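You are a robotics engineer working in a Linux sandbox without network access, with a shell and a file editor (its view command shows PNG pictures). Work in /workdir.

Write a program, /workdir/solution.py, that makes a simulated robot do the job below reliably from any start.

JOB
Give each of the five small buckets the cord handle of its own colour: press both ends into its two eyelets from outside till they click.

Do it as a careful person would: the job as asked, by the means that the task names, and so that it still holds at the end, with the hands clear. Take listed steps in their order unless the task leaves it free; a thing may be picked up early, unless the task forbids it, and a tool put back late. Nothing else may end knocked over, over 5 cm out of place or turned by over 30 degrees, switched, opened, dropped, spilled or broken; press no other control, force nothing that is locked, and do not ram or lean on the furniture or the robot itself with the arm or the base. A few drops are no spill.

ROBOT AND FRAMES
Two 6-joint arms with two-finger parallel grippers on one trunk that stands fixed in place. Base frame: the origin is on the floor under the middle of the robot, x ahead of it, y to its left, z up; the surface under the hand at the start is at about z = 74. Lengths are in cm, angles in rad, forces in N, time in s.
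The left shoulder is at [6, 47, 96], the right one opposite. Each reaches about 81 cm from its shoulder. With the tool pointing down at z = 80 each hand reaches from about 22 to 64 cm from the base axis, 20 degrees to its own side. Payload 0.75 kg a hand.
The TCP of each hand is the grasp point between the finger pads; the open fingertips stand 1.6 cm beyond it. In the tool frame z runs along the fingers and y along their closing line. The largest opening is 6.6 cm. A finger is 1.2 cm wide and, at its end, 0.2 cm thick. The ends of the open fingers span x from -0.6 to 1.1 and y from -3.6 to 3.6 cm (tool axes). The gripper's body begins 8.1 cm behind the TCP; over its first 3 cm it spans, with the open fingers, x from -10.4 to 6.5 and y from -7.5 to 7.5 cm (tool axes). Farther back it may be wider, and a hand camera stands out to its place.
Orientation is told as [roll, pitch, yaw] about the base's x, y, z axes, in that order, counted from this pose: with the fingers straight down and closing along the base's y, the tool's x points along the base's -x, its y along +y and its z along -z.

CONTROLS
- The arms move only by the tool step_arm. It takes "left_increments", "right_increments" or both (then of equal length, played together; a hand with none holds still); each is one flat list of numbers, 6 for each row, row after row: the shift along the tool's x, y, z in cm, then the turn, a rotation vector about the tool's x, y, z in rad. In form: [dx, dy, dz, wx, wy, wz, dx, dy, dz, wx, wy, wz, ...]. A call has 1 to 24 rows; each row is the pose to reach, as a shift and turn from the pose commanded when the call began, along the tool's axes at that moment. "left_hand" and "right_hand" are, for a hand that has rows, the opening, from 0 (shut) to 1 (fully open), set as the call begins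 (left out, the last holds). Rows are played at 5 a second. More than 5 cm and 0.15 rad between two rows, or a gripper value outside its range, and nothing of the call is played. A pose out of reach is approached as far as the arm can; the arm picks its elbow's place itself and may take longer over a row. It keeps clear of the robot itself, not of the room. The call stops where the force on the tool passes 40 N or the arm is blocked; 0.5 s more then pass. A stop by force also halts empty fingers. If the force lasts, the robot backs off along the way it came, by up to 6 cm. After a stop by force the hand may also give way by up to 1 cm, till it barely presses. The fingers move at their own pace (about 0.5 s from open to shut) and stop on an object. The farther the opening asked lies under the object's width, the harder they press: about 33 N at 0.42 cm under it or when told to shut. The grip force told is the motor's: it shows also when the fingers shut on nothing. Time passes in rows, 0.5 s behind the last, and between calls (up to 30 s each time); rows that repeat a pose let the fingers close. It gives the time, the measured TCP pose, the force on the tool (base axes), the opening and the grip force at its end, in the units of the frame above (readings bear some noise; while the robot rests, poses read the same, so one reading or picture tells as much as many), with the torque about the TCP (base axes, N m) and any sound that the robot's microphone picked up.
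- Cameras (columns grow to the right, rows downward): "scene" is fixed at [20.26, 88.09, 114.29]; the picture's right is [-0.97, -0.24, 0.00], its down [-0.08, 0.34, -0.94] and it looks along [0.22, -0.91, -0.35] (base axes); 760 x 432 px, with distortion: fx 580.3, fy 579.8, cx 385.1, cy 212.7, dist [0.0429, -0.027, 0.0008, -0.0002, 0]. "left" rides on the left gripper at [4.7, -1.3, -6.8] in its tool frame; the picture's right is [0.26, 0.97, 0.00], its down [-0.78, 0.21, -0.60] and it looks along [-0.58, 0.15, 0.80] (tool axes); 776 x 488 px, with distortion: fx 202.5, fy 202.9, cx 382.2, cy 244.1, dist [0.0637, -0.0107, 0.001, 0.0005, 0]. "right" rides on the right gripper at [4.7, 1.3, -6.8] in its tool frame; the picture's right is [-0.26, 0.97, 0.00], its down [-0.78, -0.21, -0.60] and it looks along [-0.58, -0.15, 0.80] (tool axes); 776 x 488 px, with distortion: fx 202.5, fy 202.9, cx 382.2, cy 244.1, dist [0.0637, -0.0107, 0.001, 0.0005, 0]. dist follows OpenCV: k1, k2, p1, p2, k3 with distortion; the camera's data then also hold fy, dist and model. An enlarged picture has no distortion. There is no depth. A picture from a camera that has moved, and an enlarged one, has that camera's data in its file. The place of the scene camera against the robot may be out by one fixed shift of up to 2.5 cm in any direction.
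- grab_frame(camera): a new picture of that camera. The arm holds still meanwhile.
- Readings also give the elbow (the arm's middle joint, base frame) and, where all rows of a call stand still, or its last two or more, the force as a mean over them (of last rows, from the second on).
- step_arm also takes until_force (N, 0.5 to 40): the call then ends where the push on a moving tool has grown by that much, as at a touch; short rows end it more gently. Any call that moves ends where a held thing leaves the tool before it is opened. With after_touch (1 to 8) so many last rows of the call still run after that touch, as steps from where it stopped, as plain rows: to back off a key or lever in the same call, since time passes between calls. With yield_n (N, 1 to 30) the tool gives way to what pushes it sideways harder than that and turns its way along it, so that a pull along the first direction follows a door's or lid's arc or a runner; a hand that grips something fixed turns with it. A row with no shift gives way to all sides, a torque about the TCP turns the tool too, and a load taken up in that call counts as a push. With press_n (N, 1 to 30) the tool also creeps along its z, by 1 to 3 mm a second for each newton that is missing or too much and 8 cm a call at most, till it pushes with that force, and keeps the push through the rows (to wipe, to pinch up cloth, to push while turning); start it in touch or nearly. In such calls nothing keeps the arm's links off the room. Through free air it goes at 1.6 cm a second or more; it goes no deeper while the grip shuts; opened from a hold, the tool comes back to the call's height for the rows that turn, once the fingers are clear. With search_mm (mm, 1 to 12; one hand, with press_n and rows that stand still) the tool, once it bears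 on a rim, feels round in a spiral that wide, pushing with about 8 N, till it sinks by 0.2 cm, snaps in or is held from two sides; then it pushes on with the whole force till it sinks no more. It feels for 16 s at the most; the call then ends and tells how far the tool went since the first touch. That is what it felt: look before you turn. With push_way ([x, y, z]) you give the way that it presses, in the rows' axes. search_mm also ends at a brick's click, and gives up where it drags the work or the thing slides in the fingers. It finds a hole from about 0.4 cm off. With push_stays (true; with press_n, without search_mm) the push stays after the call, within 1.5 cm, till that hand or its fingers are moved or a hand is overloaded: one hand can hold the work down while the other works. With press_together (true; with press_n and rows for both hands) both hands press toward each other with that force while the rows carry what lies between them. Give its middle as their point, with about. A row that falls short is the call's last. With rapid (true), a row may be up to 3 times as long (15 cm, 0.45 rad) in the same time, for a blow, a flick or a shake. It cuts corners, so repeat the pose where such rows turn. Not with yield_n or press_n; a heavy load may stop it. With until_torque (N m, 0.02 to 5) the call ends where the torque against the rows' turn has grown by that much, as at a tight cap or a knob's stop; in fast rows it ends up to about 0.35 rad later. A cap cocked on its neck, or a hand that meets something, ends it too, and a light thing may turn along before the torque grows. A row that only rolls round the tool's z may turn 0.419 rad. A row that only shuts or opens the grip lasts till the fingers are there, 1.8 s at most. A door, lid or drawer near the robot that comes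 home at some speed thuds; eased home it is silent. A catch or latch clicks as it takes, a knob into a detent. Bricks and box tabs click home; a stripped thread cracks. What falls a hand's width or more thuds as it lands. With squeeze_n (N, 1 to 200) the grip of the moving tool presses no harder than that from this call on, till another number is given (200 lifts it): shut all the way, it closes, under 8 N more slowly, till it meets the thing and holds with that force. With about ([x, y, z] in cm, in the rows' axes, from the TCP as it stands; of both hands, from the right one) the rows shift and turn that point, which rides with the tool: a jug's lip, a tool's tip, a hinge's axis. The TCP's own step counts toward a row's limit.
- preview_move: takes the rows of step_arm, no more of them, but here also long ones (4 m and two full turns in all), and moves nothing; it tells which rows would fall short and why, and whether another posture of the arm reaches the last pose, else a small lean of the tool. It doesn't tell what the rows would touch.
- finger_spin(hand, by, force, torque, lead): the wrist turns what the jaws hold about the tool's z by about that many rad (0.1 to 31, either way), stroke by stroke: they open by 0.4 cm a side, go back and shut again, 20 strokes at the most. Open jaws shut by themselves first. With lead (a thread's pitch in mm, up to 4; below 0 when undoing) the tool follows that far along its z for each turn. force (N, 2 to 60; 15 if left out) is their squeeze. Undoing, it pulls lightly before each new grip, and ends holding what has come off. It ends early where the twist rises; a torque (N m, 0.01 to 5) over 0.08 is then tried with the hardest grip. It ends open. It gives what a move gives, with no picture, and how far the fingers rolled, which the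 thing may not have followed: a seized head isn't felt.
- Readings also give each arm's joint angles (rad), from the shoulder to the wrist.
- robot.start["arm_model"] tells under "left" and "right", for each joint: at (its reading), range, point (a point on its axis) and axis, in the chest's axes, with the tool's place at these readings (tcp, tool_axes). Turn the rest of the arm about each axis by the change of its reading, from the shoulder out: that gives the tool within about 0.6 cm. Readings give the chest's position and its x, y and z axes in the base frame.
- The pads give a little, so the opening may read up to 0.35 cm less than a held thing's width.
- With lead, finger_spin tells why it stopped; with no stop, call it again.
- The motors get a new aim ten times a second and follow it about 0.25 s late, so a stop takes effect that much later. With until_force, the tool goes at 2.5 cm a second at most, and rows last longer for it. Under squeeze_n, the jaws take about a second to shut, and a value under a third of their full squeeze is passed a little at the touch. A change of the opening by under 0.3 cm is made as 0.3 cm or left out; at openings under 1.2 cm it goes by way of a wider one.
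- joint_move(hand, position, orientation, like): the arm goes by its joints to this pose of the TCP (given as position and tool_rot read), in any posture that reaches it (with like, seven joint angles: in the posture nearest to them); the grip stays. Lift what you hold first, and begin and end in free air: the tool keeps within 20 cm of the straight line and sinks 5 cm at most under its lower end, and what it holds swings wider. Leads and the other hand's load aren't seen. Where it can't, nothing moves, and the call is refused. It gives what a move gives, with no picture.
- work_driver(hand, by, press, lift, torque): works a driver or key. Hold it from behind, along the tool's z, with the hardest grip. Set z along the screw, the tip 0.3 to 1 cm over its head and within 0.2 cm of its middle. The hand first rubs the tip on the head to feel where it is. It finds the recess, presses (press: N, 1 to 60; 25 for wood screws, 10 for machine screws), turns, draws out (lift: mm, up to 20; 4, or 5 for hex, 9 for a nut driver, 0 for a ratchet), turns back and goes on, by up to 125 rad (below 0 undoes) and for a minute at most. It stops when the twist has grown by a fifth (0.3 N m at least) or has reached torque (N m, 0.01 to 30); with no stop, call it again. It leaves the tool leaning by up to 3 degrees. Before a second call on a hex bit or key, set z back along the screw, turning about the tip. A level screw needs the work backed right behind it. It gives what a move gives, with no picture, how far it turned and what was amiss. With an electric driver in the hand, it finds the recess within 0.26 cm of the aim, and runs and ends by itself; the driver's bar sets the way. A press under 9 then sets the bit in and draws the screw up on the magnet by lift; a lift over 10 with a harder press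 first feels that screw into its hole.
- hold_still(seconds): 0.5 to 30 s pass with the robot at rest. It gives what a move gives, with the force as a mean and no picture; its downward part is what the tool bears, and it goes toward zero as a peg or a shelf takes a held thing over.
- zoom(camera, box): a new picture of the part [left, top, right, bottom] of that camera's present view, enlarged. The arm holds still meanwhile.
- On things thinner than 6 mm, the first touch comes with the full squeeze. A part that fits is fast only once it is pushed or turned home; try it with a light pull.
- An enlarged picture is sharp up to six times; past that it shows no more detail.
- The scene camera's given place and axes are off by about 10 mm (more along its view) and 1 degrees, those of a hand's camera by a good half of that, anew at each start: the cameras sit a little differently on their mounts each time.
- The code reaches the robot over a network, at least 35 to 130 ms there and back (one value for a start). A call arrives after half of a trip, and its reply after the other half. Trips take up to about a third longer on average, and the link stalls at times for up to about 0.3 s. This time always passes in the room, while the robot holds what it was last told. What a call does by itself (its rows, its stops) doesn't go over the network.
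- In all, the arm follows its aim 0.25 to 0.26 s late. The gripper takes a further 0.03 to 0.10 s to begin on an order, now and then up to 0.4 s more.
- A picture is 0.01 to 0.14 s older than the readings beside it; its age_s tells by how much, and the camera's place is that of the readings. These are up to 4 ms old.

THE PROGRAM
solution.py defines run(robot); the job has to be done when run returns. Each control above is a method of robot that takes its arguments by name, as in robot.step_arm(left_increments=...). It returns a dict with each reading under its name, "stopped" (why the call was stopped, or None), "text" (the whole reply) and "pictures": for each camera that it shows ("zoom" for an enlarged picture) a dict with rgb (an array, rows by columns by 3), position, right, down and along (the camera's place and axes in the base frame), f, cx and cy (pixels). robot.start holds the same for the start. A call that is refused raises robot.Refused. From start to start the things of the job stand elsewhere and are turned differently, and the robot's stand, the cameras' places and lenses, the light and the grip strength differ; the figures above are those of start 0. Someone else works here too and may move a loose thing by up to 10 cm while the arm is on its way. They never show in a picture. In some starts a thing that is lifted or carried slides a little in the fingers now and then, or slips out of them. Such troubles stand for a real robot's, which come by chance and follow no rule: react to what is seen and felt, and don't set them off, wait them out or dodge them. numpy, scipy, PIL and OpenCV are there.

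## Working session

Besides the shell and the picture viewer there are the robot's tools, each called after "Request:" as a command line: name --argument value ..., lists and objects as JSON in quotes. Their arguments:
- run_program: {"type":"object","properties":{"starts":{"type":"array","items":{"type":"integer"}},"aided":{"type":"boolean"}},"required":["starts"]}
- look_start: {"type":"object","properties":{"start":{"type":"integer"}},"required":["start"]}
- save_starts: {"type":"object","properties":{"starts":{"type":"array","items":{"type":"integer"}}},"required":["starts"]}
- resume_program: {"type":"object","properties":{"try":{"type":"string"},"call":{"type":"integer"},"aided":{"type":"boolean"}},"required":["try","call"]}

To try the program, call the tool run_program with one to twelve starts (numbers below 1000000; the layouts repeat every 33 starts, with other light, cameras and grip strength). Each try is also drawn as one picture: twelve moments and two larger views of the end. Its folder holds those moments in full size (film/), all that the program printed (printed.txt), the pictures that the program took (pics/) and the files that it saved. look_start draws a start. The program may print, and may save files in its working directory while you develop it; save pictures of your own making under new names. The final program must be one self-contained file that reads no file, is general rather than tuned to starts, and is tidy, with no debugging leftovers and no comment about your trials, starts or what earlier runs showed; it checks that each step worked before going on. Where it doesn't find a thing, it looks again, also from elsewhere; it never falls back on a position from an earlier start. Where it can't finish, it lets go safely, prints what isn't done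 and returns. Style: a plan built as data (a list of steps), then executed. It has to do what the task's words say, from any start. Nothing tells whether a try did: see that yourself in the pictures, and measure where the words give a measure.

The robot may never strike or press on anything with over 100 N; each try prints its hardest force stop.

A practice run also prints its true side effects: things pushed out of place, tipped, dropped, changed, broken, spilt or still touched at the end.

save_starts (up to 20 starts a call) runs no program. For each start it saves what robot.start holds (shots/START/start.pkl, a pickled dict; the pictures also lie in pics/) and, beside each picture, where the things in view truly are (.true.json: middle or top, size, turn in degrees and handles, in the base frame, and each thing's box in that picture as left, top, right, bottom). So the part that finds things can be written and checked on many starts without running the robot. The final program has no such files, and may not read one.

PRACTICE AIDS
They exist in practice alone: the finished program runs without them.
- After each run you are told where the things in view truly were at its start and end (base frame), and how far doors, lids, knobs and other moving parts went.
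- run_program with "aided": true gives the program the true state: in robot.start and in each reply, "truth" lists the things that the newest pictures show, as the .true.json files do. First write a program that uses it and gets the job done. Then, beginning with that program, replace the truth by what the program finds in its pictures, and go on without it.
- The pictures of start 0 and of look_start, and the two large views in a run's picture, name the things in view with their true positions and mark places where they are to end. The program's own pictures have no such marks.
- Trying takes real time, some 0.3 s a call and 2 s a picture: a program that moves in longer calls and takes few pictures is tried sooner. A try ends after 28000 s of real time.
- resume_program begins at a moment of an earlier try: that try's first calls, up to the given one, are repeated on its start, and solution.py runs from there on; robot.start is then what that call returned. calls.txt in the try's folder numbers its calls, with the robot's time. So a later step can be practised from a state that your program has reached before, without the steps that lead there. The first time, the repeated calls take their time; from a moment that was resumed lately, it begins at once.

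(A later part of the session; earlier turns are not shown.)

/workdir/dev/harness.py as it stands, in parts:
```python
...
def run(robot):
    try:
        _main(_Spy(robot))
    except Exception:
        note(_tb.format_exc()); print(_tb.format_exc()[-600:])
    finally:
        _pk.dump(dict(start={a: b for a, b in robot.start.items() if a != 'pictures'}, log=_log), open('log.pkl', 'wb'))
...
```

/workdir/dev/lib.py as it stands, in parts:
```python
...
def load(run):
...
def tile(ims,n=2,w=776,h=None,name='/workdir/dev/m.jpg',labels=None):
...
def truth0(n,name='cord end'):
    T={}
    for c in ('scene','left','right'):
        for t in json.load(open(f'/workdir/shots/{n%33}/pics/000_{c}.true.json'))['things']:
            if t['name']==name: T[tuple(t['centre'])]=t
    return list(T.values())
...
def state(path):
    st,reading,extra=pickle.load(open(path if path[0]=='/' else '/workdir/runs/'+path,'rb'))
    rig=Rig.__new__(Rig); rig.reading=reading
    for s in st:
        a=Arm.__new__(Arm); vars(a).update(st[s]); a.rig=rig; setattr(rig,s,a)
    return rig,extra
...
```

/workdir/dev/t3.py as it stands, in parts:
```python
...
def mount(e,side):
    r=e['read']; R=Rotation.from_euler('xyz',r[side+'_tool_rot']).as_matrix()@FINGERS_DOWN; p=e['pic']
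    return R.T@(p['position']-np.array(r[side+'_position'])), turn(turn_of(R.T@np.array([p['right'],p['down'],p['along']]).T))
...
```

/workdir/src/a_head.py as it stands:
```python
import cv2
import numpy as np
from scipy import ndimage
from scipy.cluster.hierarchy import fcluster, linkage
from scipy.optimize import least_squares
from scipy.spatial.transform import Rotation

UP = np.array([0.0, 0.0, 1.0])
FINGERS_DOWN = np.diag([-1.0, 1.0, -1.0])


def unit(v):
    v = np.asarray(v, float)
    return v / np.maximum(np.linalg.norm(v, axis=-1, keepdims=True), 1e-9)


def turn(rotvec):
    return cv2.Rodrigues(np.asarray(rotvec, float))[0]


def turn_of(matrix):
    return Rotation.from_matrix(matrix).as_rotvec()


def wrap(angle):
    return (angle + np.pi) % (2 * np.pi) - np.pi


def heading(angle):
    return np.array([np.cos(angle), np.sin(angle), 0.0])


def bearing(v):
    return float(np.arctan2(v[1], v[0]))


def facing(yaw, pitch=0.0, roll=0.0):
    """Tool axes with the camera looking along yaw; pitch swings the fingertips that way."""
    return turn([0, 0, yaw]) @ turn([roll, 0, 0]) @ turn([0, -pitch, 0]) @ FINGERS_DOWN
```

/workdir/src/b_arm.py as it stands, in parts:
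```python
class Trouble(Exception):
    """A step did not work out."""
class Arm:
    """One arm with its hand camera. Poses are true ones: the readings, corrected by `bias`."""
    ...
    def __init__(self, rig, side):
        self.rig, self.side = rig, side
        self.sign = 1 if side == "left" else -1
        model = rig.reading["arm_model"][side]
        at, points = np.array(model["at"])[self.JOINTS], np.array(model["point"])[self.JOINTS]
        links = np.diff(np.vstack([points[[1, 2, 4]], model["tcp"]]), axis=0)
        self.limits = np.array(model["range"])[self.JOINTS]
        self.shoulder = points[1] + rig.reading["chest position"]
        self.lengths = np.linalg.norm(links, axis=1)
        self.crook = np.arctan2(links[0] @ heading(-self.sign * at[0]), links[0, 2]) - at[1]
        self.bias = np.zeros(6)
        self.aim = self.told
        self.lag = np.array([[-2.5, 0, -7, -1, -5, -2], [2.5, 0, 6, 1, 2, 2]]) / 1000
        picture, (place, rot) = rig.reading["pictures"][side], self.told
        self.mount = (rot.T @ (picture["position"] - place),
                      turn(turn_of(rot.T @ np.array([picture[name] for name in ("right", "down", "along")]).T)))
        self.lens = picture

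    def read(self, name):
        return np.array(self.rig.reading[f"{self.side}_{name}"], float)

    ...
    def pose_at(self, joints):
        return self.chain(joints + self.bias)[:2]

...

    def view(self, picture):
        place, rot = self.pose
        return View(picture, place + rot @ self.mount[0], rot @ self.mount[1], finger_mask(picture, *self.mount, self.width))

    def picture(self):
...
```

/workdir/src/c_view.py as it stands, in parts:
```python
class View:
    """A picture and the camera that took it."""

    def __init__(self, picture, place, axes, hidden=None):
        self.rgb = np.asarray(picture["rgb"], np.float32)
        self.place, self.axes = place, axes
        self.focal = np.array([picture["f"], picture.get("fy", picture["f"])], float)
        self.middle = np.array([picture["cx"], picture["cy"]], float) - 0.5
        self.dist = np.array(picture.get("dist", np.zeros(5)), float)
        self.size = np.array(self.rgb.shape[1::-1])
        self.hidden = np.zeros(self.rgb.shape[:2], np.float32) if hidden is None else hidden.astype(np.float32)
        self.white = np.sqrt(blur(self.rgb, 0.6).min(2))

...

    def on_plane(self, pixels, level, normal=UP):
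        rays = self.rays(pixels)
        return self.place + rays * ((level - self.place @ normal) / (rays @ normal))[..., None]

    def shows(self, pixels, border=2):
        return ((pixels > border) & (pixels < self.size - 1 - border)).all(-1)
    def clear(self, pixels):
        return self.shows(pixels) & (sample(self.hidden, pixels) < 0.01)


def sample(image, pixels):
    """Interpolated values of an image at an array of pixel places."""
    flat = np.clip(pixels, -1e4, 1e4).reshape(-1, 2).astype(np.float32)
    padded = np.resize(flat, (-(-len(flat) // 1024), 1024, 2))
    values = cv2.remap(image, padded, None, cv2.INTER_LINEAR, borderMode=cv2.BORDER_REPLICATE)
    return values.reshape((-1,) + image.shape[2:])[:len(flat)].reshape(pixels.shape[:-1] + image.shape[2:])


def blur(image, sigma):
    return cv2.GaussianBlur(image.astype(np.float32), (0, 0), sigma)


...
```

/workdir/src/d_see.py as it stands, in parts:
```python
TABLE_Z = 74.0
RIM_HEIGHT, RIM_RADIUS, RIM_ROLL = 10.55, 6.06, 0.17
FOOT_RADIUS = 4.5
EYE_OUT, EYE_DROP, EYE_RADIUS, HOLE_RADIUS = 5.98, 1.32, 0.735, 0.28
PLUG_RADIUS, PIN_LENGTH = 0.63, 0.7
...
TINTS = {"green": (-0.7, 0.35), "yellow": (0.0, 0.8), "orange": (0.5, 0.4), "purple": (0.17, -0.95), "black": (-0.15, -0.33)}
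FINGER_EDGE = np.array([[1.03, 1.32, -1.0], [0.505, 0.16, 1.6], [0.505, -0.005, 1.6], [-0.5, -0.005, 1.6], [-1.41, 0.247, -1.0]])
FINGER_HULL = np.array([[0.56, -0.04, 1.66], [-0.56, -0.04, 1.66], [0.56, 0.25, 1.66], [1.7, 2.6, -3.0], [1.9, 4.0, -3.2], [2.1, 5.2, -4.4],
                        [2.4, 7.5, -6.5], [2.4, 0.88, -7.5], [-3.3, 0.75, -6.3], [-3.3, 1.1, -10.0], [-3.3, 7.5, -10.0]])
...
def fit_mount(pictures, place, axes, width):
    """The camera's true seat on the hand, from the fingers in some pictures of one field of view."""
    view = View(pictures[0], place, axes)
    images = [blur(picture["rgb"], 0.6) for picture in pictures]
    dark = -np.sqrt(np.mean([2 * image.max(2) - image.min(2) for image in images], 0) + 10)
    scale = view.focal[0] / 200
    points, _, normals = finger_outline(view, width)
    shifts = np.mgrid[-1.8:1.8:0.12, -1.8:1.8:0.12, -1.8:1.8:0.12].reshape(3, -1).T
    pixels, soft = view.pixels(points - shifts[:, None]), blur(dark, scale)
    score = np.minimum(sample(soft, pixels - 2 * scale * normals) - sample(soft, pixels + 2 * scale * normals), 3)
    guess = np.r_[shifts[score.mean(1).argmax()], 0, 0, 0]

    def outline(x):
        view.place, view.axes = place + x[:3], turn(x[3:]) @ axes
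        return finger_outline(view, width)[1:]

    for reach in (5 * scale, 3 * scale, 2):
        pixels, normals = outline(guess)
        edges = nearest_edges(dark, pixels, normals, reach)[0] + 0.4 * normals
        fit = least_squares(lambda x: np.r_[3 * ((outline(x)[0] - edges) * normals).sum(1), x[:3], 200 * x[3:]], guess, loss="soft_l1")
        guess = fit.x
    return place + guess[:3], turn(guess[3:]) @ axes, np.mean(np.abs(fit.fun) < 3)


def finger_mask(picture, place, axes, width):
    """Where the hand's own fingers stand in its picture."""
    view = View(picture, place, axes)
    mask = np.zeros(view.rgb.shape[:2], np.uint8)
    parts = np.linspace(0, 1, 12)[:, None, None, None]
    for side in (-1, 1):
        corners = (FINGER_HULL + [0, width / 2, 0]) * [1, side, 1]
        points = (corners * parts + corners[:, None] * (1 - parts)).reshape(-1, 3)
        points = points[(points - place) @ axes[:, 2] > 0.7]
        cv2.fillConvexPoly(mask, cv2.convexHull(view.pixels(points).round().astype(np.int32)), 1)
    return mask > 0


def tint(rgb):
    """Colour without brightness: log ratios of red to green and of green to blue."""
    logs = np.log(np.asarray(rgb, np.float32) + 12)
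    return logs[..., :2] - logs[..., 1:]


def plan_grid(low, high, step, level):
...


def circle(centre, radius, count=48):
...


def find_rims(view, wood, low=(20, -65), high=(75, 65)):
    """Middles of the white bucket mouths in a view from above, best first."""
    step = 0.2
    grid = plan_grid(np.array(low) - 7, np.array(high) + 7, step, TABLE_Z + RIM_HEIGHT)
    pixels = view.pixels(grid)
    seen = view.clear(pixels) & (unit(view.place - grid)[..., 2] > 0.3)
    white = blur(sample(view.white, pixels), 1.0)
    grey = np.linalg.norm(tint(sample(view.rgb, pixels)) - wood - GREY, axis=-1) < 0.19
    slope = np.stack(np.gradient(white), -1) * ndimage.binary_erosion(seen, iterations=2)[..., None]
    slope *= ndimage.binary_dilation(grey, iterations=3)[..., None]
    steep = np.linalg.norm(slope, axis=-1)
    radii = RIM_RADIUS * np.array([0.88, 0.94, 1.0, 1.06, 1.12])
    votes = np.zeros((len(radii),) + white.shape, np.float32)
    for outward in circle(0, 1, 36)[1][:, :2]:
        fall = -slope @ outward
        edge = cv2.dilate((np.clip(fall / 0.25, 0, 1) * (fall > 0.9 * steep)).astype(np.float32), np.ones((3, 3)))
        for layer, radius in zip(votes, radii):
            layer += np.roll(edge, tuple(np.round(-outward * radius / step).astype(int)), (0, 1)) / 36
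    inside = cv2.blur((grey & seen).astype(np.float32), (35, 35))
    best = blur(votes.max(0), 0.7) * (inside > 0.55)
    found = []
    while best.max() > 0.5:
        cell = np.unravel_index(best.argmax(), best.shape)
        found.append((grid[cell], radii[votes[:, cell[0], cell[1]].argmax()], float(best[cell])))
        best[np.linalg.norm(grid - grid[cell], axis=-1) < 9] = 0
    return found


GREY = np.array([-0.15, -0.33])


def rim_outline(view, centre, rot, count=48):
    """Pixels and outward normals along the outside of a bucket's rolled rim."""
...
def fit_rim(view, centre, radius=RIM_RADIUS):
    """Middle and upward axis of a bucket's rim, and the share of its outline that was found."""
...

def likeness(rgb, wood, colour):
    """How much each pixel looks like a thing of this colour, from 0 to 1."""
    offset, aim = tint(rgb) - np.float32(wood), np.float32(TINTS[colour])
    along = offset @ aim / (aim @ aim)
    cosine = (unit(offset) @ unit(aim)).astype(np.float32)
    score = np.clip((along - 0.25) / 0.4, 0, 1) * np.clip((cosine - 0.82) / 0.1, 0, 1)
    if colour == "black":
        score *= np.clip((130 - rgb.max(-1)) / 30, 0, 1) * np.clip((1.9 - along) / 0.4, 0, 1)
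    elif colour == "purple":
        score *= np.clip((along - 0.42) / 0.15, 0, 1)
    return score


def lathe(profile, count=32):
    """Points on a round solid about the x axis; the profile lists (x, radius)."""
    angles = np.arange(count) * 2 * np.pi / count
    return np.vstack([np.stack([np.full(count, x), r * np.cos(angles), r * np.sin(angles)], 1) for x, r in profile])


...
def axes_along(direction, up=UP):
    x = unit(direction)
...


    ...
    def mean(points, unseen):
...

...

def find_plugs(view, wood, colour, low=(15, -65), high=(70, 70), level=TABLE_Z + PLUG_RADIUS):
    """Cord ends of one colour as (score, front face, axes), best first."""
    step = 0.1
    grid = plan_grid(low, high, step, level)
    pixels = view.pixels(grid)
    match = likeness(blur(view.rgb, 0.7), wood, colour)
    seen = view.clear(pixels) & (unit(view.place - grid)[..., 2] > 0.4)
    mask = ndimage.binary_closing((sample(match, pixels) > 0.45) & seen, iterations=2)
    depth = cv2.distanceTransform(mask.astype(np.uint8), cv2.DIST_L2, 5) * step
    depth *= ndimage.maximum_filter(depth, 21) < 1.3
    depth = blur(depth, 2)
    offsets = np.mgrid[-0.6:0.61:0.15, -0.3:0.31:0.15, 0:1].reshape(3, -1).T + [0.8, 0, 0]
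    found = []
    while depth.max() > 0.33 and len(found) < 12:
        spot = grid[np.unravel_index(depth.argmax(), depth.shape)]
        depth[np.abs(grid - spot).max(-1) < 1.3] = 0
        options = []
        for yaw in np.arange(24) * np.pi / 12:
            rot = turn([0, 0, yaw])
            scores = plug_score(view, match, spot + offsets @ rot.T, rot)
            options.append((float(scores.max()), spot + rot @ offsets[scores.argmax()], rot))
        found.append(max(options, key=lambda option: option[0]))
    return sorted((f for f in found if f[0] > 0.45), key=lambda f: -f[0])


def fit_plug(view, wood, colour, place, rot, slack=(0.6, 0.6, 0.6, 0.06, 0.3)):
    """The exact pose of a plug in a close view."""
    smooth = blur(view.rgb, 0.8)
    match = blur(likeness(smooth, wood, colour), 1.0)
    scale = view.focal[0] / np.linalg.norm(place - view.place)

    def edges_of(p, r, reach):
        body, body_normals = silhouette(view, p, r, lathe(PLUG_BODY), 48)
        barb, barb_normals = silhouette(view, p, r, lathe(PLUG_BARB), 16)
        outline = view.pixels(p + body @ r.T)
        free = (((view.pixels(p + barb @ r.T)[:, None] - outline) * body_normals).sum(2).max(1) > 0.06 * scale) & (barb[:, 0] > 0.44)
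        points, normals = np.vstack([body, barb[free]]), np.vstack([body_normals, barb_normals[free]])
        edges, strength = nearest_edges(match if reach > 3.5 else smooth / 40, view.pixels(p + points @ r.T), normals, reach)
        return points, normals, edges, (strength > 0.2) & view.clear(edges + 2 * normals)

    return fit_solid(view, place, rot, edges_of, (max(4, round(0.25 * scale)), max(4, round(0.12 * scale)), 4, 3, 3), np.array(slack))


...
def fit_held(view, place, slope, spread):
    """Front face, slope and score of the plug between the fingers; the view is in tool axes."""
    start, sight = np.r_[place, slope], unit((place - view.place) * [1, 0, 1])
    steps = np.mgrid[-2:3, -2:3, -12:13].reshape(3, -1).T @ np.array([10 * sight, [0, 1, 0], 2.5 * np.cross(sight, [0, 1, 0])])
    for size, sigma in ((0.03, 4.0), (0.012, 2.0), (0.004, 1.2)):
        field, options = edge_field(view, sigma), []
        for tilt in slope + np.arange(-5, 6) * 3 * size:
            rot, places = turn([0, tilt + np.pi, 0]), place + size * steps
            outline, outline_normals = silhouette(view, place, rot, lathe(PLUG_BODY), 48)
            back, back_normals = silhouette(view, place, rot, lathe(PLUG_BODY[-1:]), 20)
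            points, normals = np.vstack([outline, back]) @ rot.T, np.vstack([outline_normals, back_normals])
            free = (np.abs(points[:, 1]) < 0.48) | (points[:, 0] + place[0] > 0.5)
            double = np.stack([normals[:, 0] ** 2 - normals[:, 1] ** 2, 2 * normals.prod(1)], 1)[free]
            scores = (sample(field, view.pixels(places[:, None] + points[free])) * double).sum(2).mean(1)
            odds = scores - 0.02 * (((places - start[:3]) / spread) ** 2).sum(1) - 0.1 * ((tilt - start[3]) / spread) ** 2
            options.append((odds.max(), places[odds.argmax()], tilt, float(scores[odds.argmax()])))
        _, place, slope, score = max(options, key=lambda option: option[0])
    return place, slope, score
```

```bash
cd /workdir && cat > src/e_survey.py <<'E'


BUCKET_VIEWS = [((40, 32, 103), 0.0, 0.45), ((42, 10, 103), 0.0, 0.45)]
CORD_VIEWS = [((33, 8, 102), 0.0, 0.0), ((33, 30, 102), 0.0, 0.0), ((35, 50, 102), 0.0, 0.0)]
SIDE_VIEWS = [((42, 38, 98), -1.6, 0.0), ((42, 12, 98), -1.6, 0.0), ((42, 24, 98), 1.3, 0.0)]


class Bucket:
    """What is known of one bucket and of the cord of its colour."""

    def __init__(self, colour):
        self.colour = colour
        self.place, self.angle, self.home = None, 0.0, None
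        self.ends, self.cord = [], np.zeros((0, 3))
        self.seated, self.ready, self.finished = 0, False, False

    def eyelet(self, toward):
        """Place and axes of the eyelet that faces most nearly along a direction."""
        outward = heading(self.angle) * np.sign(heading(self.angle) @ toward)
        return self.place + EYE_OUT * outward - EYE_DROP * UP, axes_along(outward)


def wood_tint(views):
    """The table's own colour in this camera."""
    grid = plan_grid((30, -40), (50, 40), 0.5, TABLE_Z)
    tints = np.vstack([tint(sample(v.rgb, v.pixels(grid)))[v.clear(v.pixels(grid))] for v in views])
    return np.median(tints[tints[:, 1] > 0.15], 0)


def group_labels(places, distance):
    if len(places) < 2:
        return np.zeros(len(places), int)
    return fcluster(linkage(np.array(places)[:, :2], "average"), distance, "distance") - 1


def rims_in(view):
    fits = [fit_rim(view, centre, radius) for centre, radius in find_rims(view)]
    return [(centre, axis) for centre, axis, share in fits if share > 0.6]


def calibrate(rig, shots):
    """Finds the joint errors with which all views agree on where the buckets stand."""
    sightings = []
    for arm, picture, joints in shots:
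        place, rot = arm.pose_at(joints)
        sightings += [(arm, joints, rot.T @ (centre - place), rot.T @ axis, centre) for centre, axis in rims_in(arm.view(picture, joints))]
    if len(sightings) < 5:
        raise Trouble("too few buckets were seen")
    seen = np.array([sighting[4] for sighting in sightings])
    groups = group_labels(seen, 7)

    def misfit(x):
        rig.left.bias, rig.right.bias = x[:6], x[6:12]
        errors = [x[:12] / np.tile([0.02, 0.02, 0.02, 0.04, 0.04, 0.06], 2)]
        for (arm, joints, centre, axis, _), group in zip(sightings, groups):
            place, rot = arm.pose_at(joints)
            rim = np.r_[x[12 + 2 * group:14 + 2 * group], RIM_Z]
            errors += [(place + rot @ centre - rim) / (0.1 + 0.005 * np.linalg.norm(centre)), (rot @ axis)[:2] / 0.02]
        return np.concatenate(errors)

    start = np.r_[np.zeros(12), np.ravel([seen[groups == group, :2].mean(0) for group in range(groups.max() + 1)])]
    misfit(least_squares(misfit, start, loss="soft_l1").x)


class Scene:
    """The table and the things on it, as last seen."""

    def __init__(self, rig):
        self.rig = rig
        self.buckets = [Bucket(colour) for colour in TINTS]
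        self.near, self.sides = None, None

    def standing(self, but=None):
        return [bucket for bucket in self.buckets if bucket.place is not None and bucket is not but]

    def shoot(self, poses):
        shots = []
        for arm in self.rig.free_arms():
            self.rig.park(arm.other)
            for place, yaw, pitch in poses:
                arm.travel(np.array(place) * [1, arm.sign, 1], facing(yaw * arm.sign, pitch), Arm.WIDE)
                shots.append((arm, arm.picture(), arm.joints))
        return shots

    def survey(self):
        """Calibrates both hands and maps the table."""
        shots = self.shoot(BUCKET_VIEWS + CORD_VIEWS + SIDE_VIEWS)
        for arm in self.rig.arms:
            own = [(picture, joints) for owner, picture, joints in shots if owner is arm]
            arm.mount = fit_mount([picture for picture, _ in own], *arm.mount, arm.width)
            arm.wood = wood_tint([arm.view(*shot) for shot in own])
        calibrate(self.rig, shots)
        views = [arm.view(picture, joints) for arm, picture, joints in shots]
        self.map_edges(views)
        self.map_buckets(views)
        self.map_cords(views)

    def look_again(self, poses):
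        views = [arm.view(picture, joints) for arm, picture, joints in self.shoot(poses)]
        self.map_buckets(views)
        self.map_cords(views)

    def map_edges(self, views):
        grid = plan_grid((12, -80), (56, 80), 0.5, TABLE_Z)
        votes = np.zeros(grid.shape[:2])
        for view in views:
            pixels = view.pixels(grid)
            wooden = (tint(sample(view.rgb, pixels)) - view.wood > 0.6 * GREY).all(-1)
            votes += view.clear(pixels) * (wooden - 0.5) * unit(view.place - grid)[..., 2] ** 4
        wooden = np.sign(votes)
        near = np.cumsum(wooden[:, 80:-80].mean(1)).argmin()
        across_table = np.cumsum(wooden[near + 4:].mean(0) - 0.05)
        self.near, self.sides = grid[near, 0, 0], grid[0, [across_table[:160].argmin(), 160 + across_table[160:].argmax()], 1]

    def map_buckets(self, views):
        sightings = [(centre, wall_colours(view, centre), np.linalg.norm(centre - view.place) ** -3) for view in views for centre, _ in rims_in(view)]
        if not sightings:
            return
        centres, colours, weights = map(np.array, zip(*sightings))
        groups = group_labels(centres, 7)
        members = [groups == group for group in range(groups.max() + 1)]
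        votes = np.array([colours[member].sum(0) / (colours[member].sum() + 0.02) for member in members])
        for group, index in zip(*linear_sum_assignment(-votes)):
            if votes[group, index] > 0.4:
                self.buckets[index].place = np.r_[np.average(centres[members[group], :2], 0, weights[members[group]]), RIM_Z]

    def hide_buckets(self, view):
        """Marks what the buckets cover in a view, so that their walls are not taken for cords."""
        for bucket in self.standing():
            outline = np.vstack([circle(bucket.place, RIM_RADIUS + 0.5)[0], circle(bucket.place - RIM_HEIGHT * UP, FOOT_RADIUS + 0.6)[0]])
            view.hide(outline)
        return view

    def map_cords(self, views):
        low, high = (self.near - 1, self.sides[0] + 1), (max(bucket.place[0] for bucket in self.standing()) + 4, self.sides[1] - 1)
        grid = plan_grid(low, high, 0.2, TABLE_Z + 0.3)
        views = [self.hide_buckets(view) for view in views]
        steepness = np.array([view.clear(view.pixels(grid)) * unit(view.place - grid)[..., 2] for view in views])
        for bucket in self.buckets:
            lying, found = np.zeros(grid.shape[:2], bool), []
            for view, steep in zip(views if not bucket.seated else [], steepness):
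                match = likeness(view, bucket.colour)
                lying |= (sample(match, view.pixels(grid)) > 0.4) & (steep > np.maximum(0.4, steepness.max(0) - 0.02))
                found += find_plugs(view, match, np.maximum(low, view.place[:2] - 30), np.minimum(high, view.place[:2] + 30))
            groups = group_labels([place - rot[:, 0] for _, place, rot in found], 1.6)
            ends = [[end for end, label in zip(found, groups) if label == group] for group in set(groups)]
            ends.sort(key=lambda sightings: -sum((score - 0.4) ** 2 for score, _, _ in sightings))
            bucket.ends = [max(sightings, key=lambda end: end[0])[1:] for sightings in ends[:2]]
            bucket.cord = grid[lying & (grid[..., 0] > self.near + 1.5)]
E
python3 - <<'E'
s=open('/workdir/src/a_head.py').read()
s=s.replace("import least_squares","import least_squares, linear_sum_assignment")
open('/workdir/src/a_head.py','w').write(s)
s=open('/workdir/src/c_view.py').read()
s=s.replace("place, axes, hidden=None):","place, axes, wood=None):").replace("self.place, self.axes = place, axes","self.place, self.axes, self.wood = place, axes, wood")
s=s.replace("np.zeros(self.rgb.shape[:2], np.float32) if hidden is None else hidden.astype(np.float32)","np.zeros(self.rgb.shape[:2], np.float32)")
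s=s.replace('''    def on_plane(self, pixels, level, normal=UP):
        rays = self.rays(pixels)
        return self.place + rays * ((level - self.place @ normal) / (rays @ normal))[..., None]

''','''    def hide(self, corners):
        """Marks the pixels behind a convex body."""
        parts = np.linspace(0, 1, 9)[:, None, None, None]
        points = (corners * parts + corners[:, None] * (1 - parts)).reshape(-1, 3)
        points = points[unit(points - self.place) @ self.axes[:, 2] > 0.15]
        if len(points):
            cv2.fillConvexPoly(self.hidden, cv2.convexHull(self.pixels(points).round().astype(np.int32)), 1)

''')
open('/workdir/src/c_view.py','w').write(s)
s=open('/workdir/src/d_see.py').read()
a=s.index("def finger_mask"); b=s.index("def tint(")
s=s[:a]+s[b:]
s=s.replace("FOOT_RADIUS = 4.5","RIM_Z, FOOT_RADIUS = TABLE_Z + RIM_HEIGHT, 4.5").replace("\n\nGREY = np.array([-0.15, -0.33])\n","").replace("FINGER_EDGE = ","GREY = np.array(TINTS[\"black\"])\nFINGER_EDGE = ",1)
s=s.replace(", np.mean(np.abs(fit.fun) < 3)","")
s=s.replace("def find_rims(view, wood, low","def find_rims(view, low").replace("pixels)) - wood - GREY","pixels)) - view.wood - GREY").replace("argmax()], float(best[cell])))","argmax()]))")
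s=s.replace('''def likeness(rgb, wood, colour):
    """How much each pixel looks like a thing of this colour, from 0 to 1."""
    offset, aim = tint(rgb) - np.float32(wood),''','''def likeness(view, colour):
    """How much each pixel looks like a thing of this colour, from 0 to 1."""
    rgb = blur(view.rgb, 0.7)
    offset, aim = tint(rgb) - np.float32(view.wood),''')
s=s.replace('''def lathe(''','''def wall_colours(view, centre):
    """The share of a bucket's wall that is seen in each of the colours."""
    outward = np.tile(circle(0, 1)[1], (5, 1))
    drop = np.repeat(np.arange(2.0, 7.0), 48)[:, None]
    points = centre + outward * (RIM_RADIUS - 0.2 - 0.13 * drop) - drop * UP
    pixels = view.pixels(points)
    seen = view.clear(pixels) & ((unit(view.place - points) * (outward - 0.13 * UP)).sum(1) > 0.15)
    return np.array([np.mean(sample(likeness(view, colour), pixels) * seen) for colour in TINTS])


def lathe(''')
s=s.replace("def find_plugs(view, wood, colour, low=(15, -65), high=(70, 70), level=TABLE_Z + PLUG_RADIUS):","def find_plugs(view, match, low, high, level=TABLE_Z + PLUG_RADIUS):").replace("    match = likeness(blur(view.rgb, 0.7), wood, colour)\n","")
s=s.replace("def fit_plug(view, wood, colour,","def fit_plug(view, colour,").replace("blur(likeness(smooth, wood, colour), 1.0)","blur(likeness(view, colour), 1.0)")
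open('/workdir/src/d_see.py','w').write(s)
s=open('/workdir/src/b_arm.py').read()
s=s.replace('''    def view(self, picture):
        place, rot = self.pose
        return View(picture, place + rot @ self.mount[0], rot @ self.mount[1], finger_mask(picture, *self.mount, self.width))
''','''    def view(self, picture, joints=None):
        place, rot = self.pose if joints is None else self.pose_at(joints)
        view = View(picture, place + rot @ self.mount[0], rot @ self.mount[1], self.wood)
        for side in (-1, 1):
            view.hide(place + (FINGER_HULL + [0, self.width / 2, 0]) * [1, side, 1] @ rot.T)
        return view
''').replace("        self.lens = picture\n","        self.lens, self.wood, self.plug = picture, None, None\n")
open('/workdir/src/b_arm.py','w').write(s)
E
cd dev && cat > t17.py <<'E'
from lib import *
import time
from multiprocessing import Pool
def one(run):
    cv2.setNumThreads(1)
    d=load(run); rig,B=state(run+'/s1.state'); n=int(run.split('start')[1]); t=time.process_time()
    shots=[]
    for e in d['pics']:
        rig.reading=e['read']; a=getattr(rig,e['args']['camera']); shots.append((a,dict(e['pic'],rgb=rgb(e)),a.joints))
    rig.left.bias=rig.right.bias=np.zeros(6); calibrate(rig,shots)
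    V=[a.view(p,j) for a,p,j in shots]; S=Scene(rig); S.map_edges(V); S.map_buckets(V); t1=time.process_time(); S.map_cords(V)
    T=np.array([t['centre'] for t in truth0(n)]); TB=np.array([t['centre'] for t in truth0(n,'small bucket')])
    im=np.full((300,750,3),200,np.uint8); px=lambda p:(int((75-p[1])*5),int((72-p[0])*5))
    C=dict(green=(0,160,0),yellow=(230,210,0),orange=(255,100,0),purple=(130,0,200),black=(0,0,0))
    cv2.rectangle(im,px((S.near,S.sides[0])),px((90,S.sides[1])),(100,60,0))
    for b in S.buckets:
        for p in b.cord: cv2.circle(im,px(p),0,C[b.colour])
        if b.place is not None: cv2.circle(im,px(b.place),30,C[b.colour],2)
        for p,r in b.ends: cv2.line(im,px(p),px(p+3*r[:,0]),(255,0,0),1); cv2.circle(im,px(p-r[:,0]),7,C[b.colour],1)
    for t_ in T: cv2.circle(im,px(t_),2,(0,255,255),-1)
    E=np.array([p-.65*r[:,0] for b in S.buckets for p,r in b.ends]); P=np.array([b.place for b in S.standing()])
    return im,f"{n} {S.near} {S.sides} t {t1-t:.0f} {time.process_time()-t1:.0f} ends {len(E)} {np.linalg.norm(T[:,None,:2]-E[:,:2],axis=2).min(1).round(1)} b {np.linalg.norm(TB[:,None,:2]-P[:,:2],axis=2).min(1).round(1)}",n
with Pool(6) as p: R=p.map(one,sorted(glob.glob('/workdir/runs/022_*')))
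for r in R: print(r[1])
tile([r[0] for r in R],3,570,228,labels=[r[2] for r in R])
E
nproc; export OMP_NUM_THREADS=1 OPENBLAS_NUM_THREADS=1; time python3 t17.py
```

```text
2
13 23.5 [-57.  63.] t 16 14 ends 10 [0.2 0.3 0.1 0.5 0.3 0.3 0.7 0.8 0.5 0.3] b [0.7]
17 24.0 [-57.   63.5] t 17 13 ends 10 [0.8 0.9 0.5 0.7 0.7 0.4 0.6 0.1 0.8] b [0.3 0.5]
20 29.5 [-62.  58.] t 16 13 ends 10 [1.1 1.  0.5 0.6 0.8 0.8 0.7 0.4 0.8 0.7] b [0.3]
22 24.5 [-62.   57.5] t 17 12 ends 10 [0.9 0.8 0.4 0.5 1.  0.9 0.2 0.9 0.9] b [0.4 0.3]
29 24.0 [-67.5  52.5] t 16 13 ends 10 [0.2 0.6 0.6 0.4 0.5 0.4 0.6 0.8 0.4 0.5] b [0.5]
3 19.0 [-47.  73.] t 17 10 ends 10 [0.4 0.7 0.5 0.4 0.9 0.8 0.8 0.7 0.4 0. ] b [0.4]
30 24.5 [-62.  58.] t 17 14 ends 10 [0.9 0.9 1.2 1.3 0.8 0.8 0.5 0.6 1.1 1.1] b [0.6]
31 23.5 [-47.   72.5] t 15 14 ends 10 [0.2 0.5 0.1 0.2 0.5 0.3 0.3 0.1 0.5 0.3] b [0.3]
35 19.5 [-52.   67.5] t 16 12 ends 10 [0.7 0.5 1.1 1.1 0.8 0.7 0.3 0.5 0.6 0.5] b [0.7]
43 29.0 [-57.  63.] t 17 13 ends 10 [0.7 0.6 0.6 0.3 0.2 0.2 0.3 0.1 0.6 0.5] b [0.2]
5 24.0 [-57.5  63. ] t 16 13 ends 10 [0.5 0.1 0.5 0.4 0.3 0.5 0.2 0.2 0.4 0.4] b [0.3]
8 29.5 [-63.   57.5] t 19 12 ends 10 [1.  0.9 0.9 0.9 1.3 1.  0.9 0.5 1.1 1.1] b [0.8]
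real	2m58.246s
user	5m29.635s
sys	0m22.156s
```

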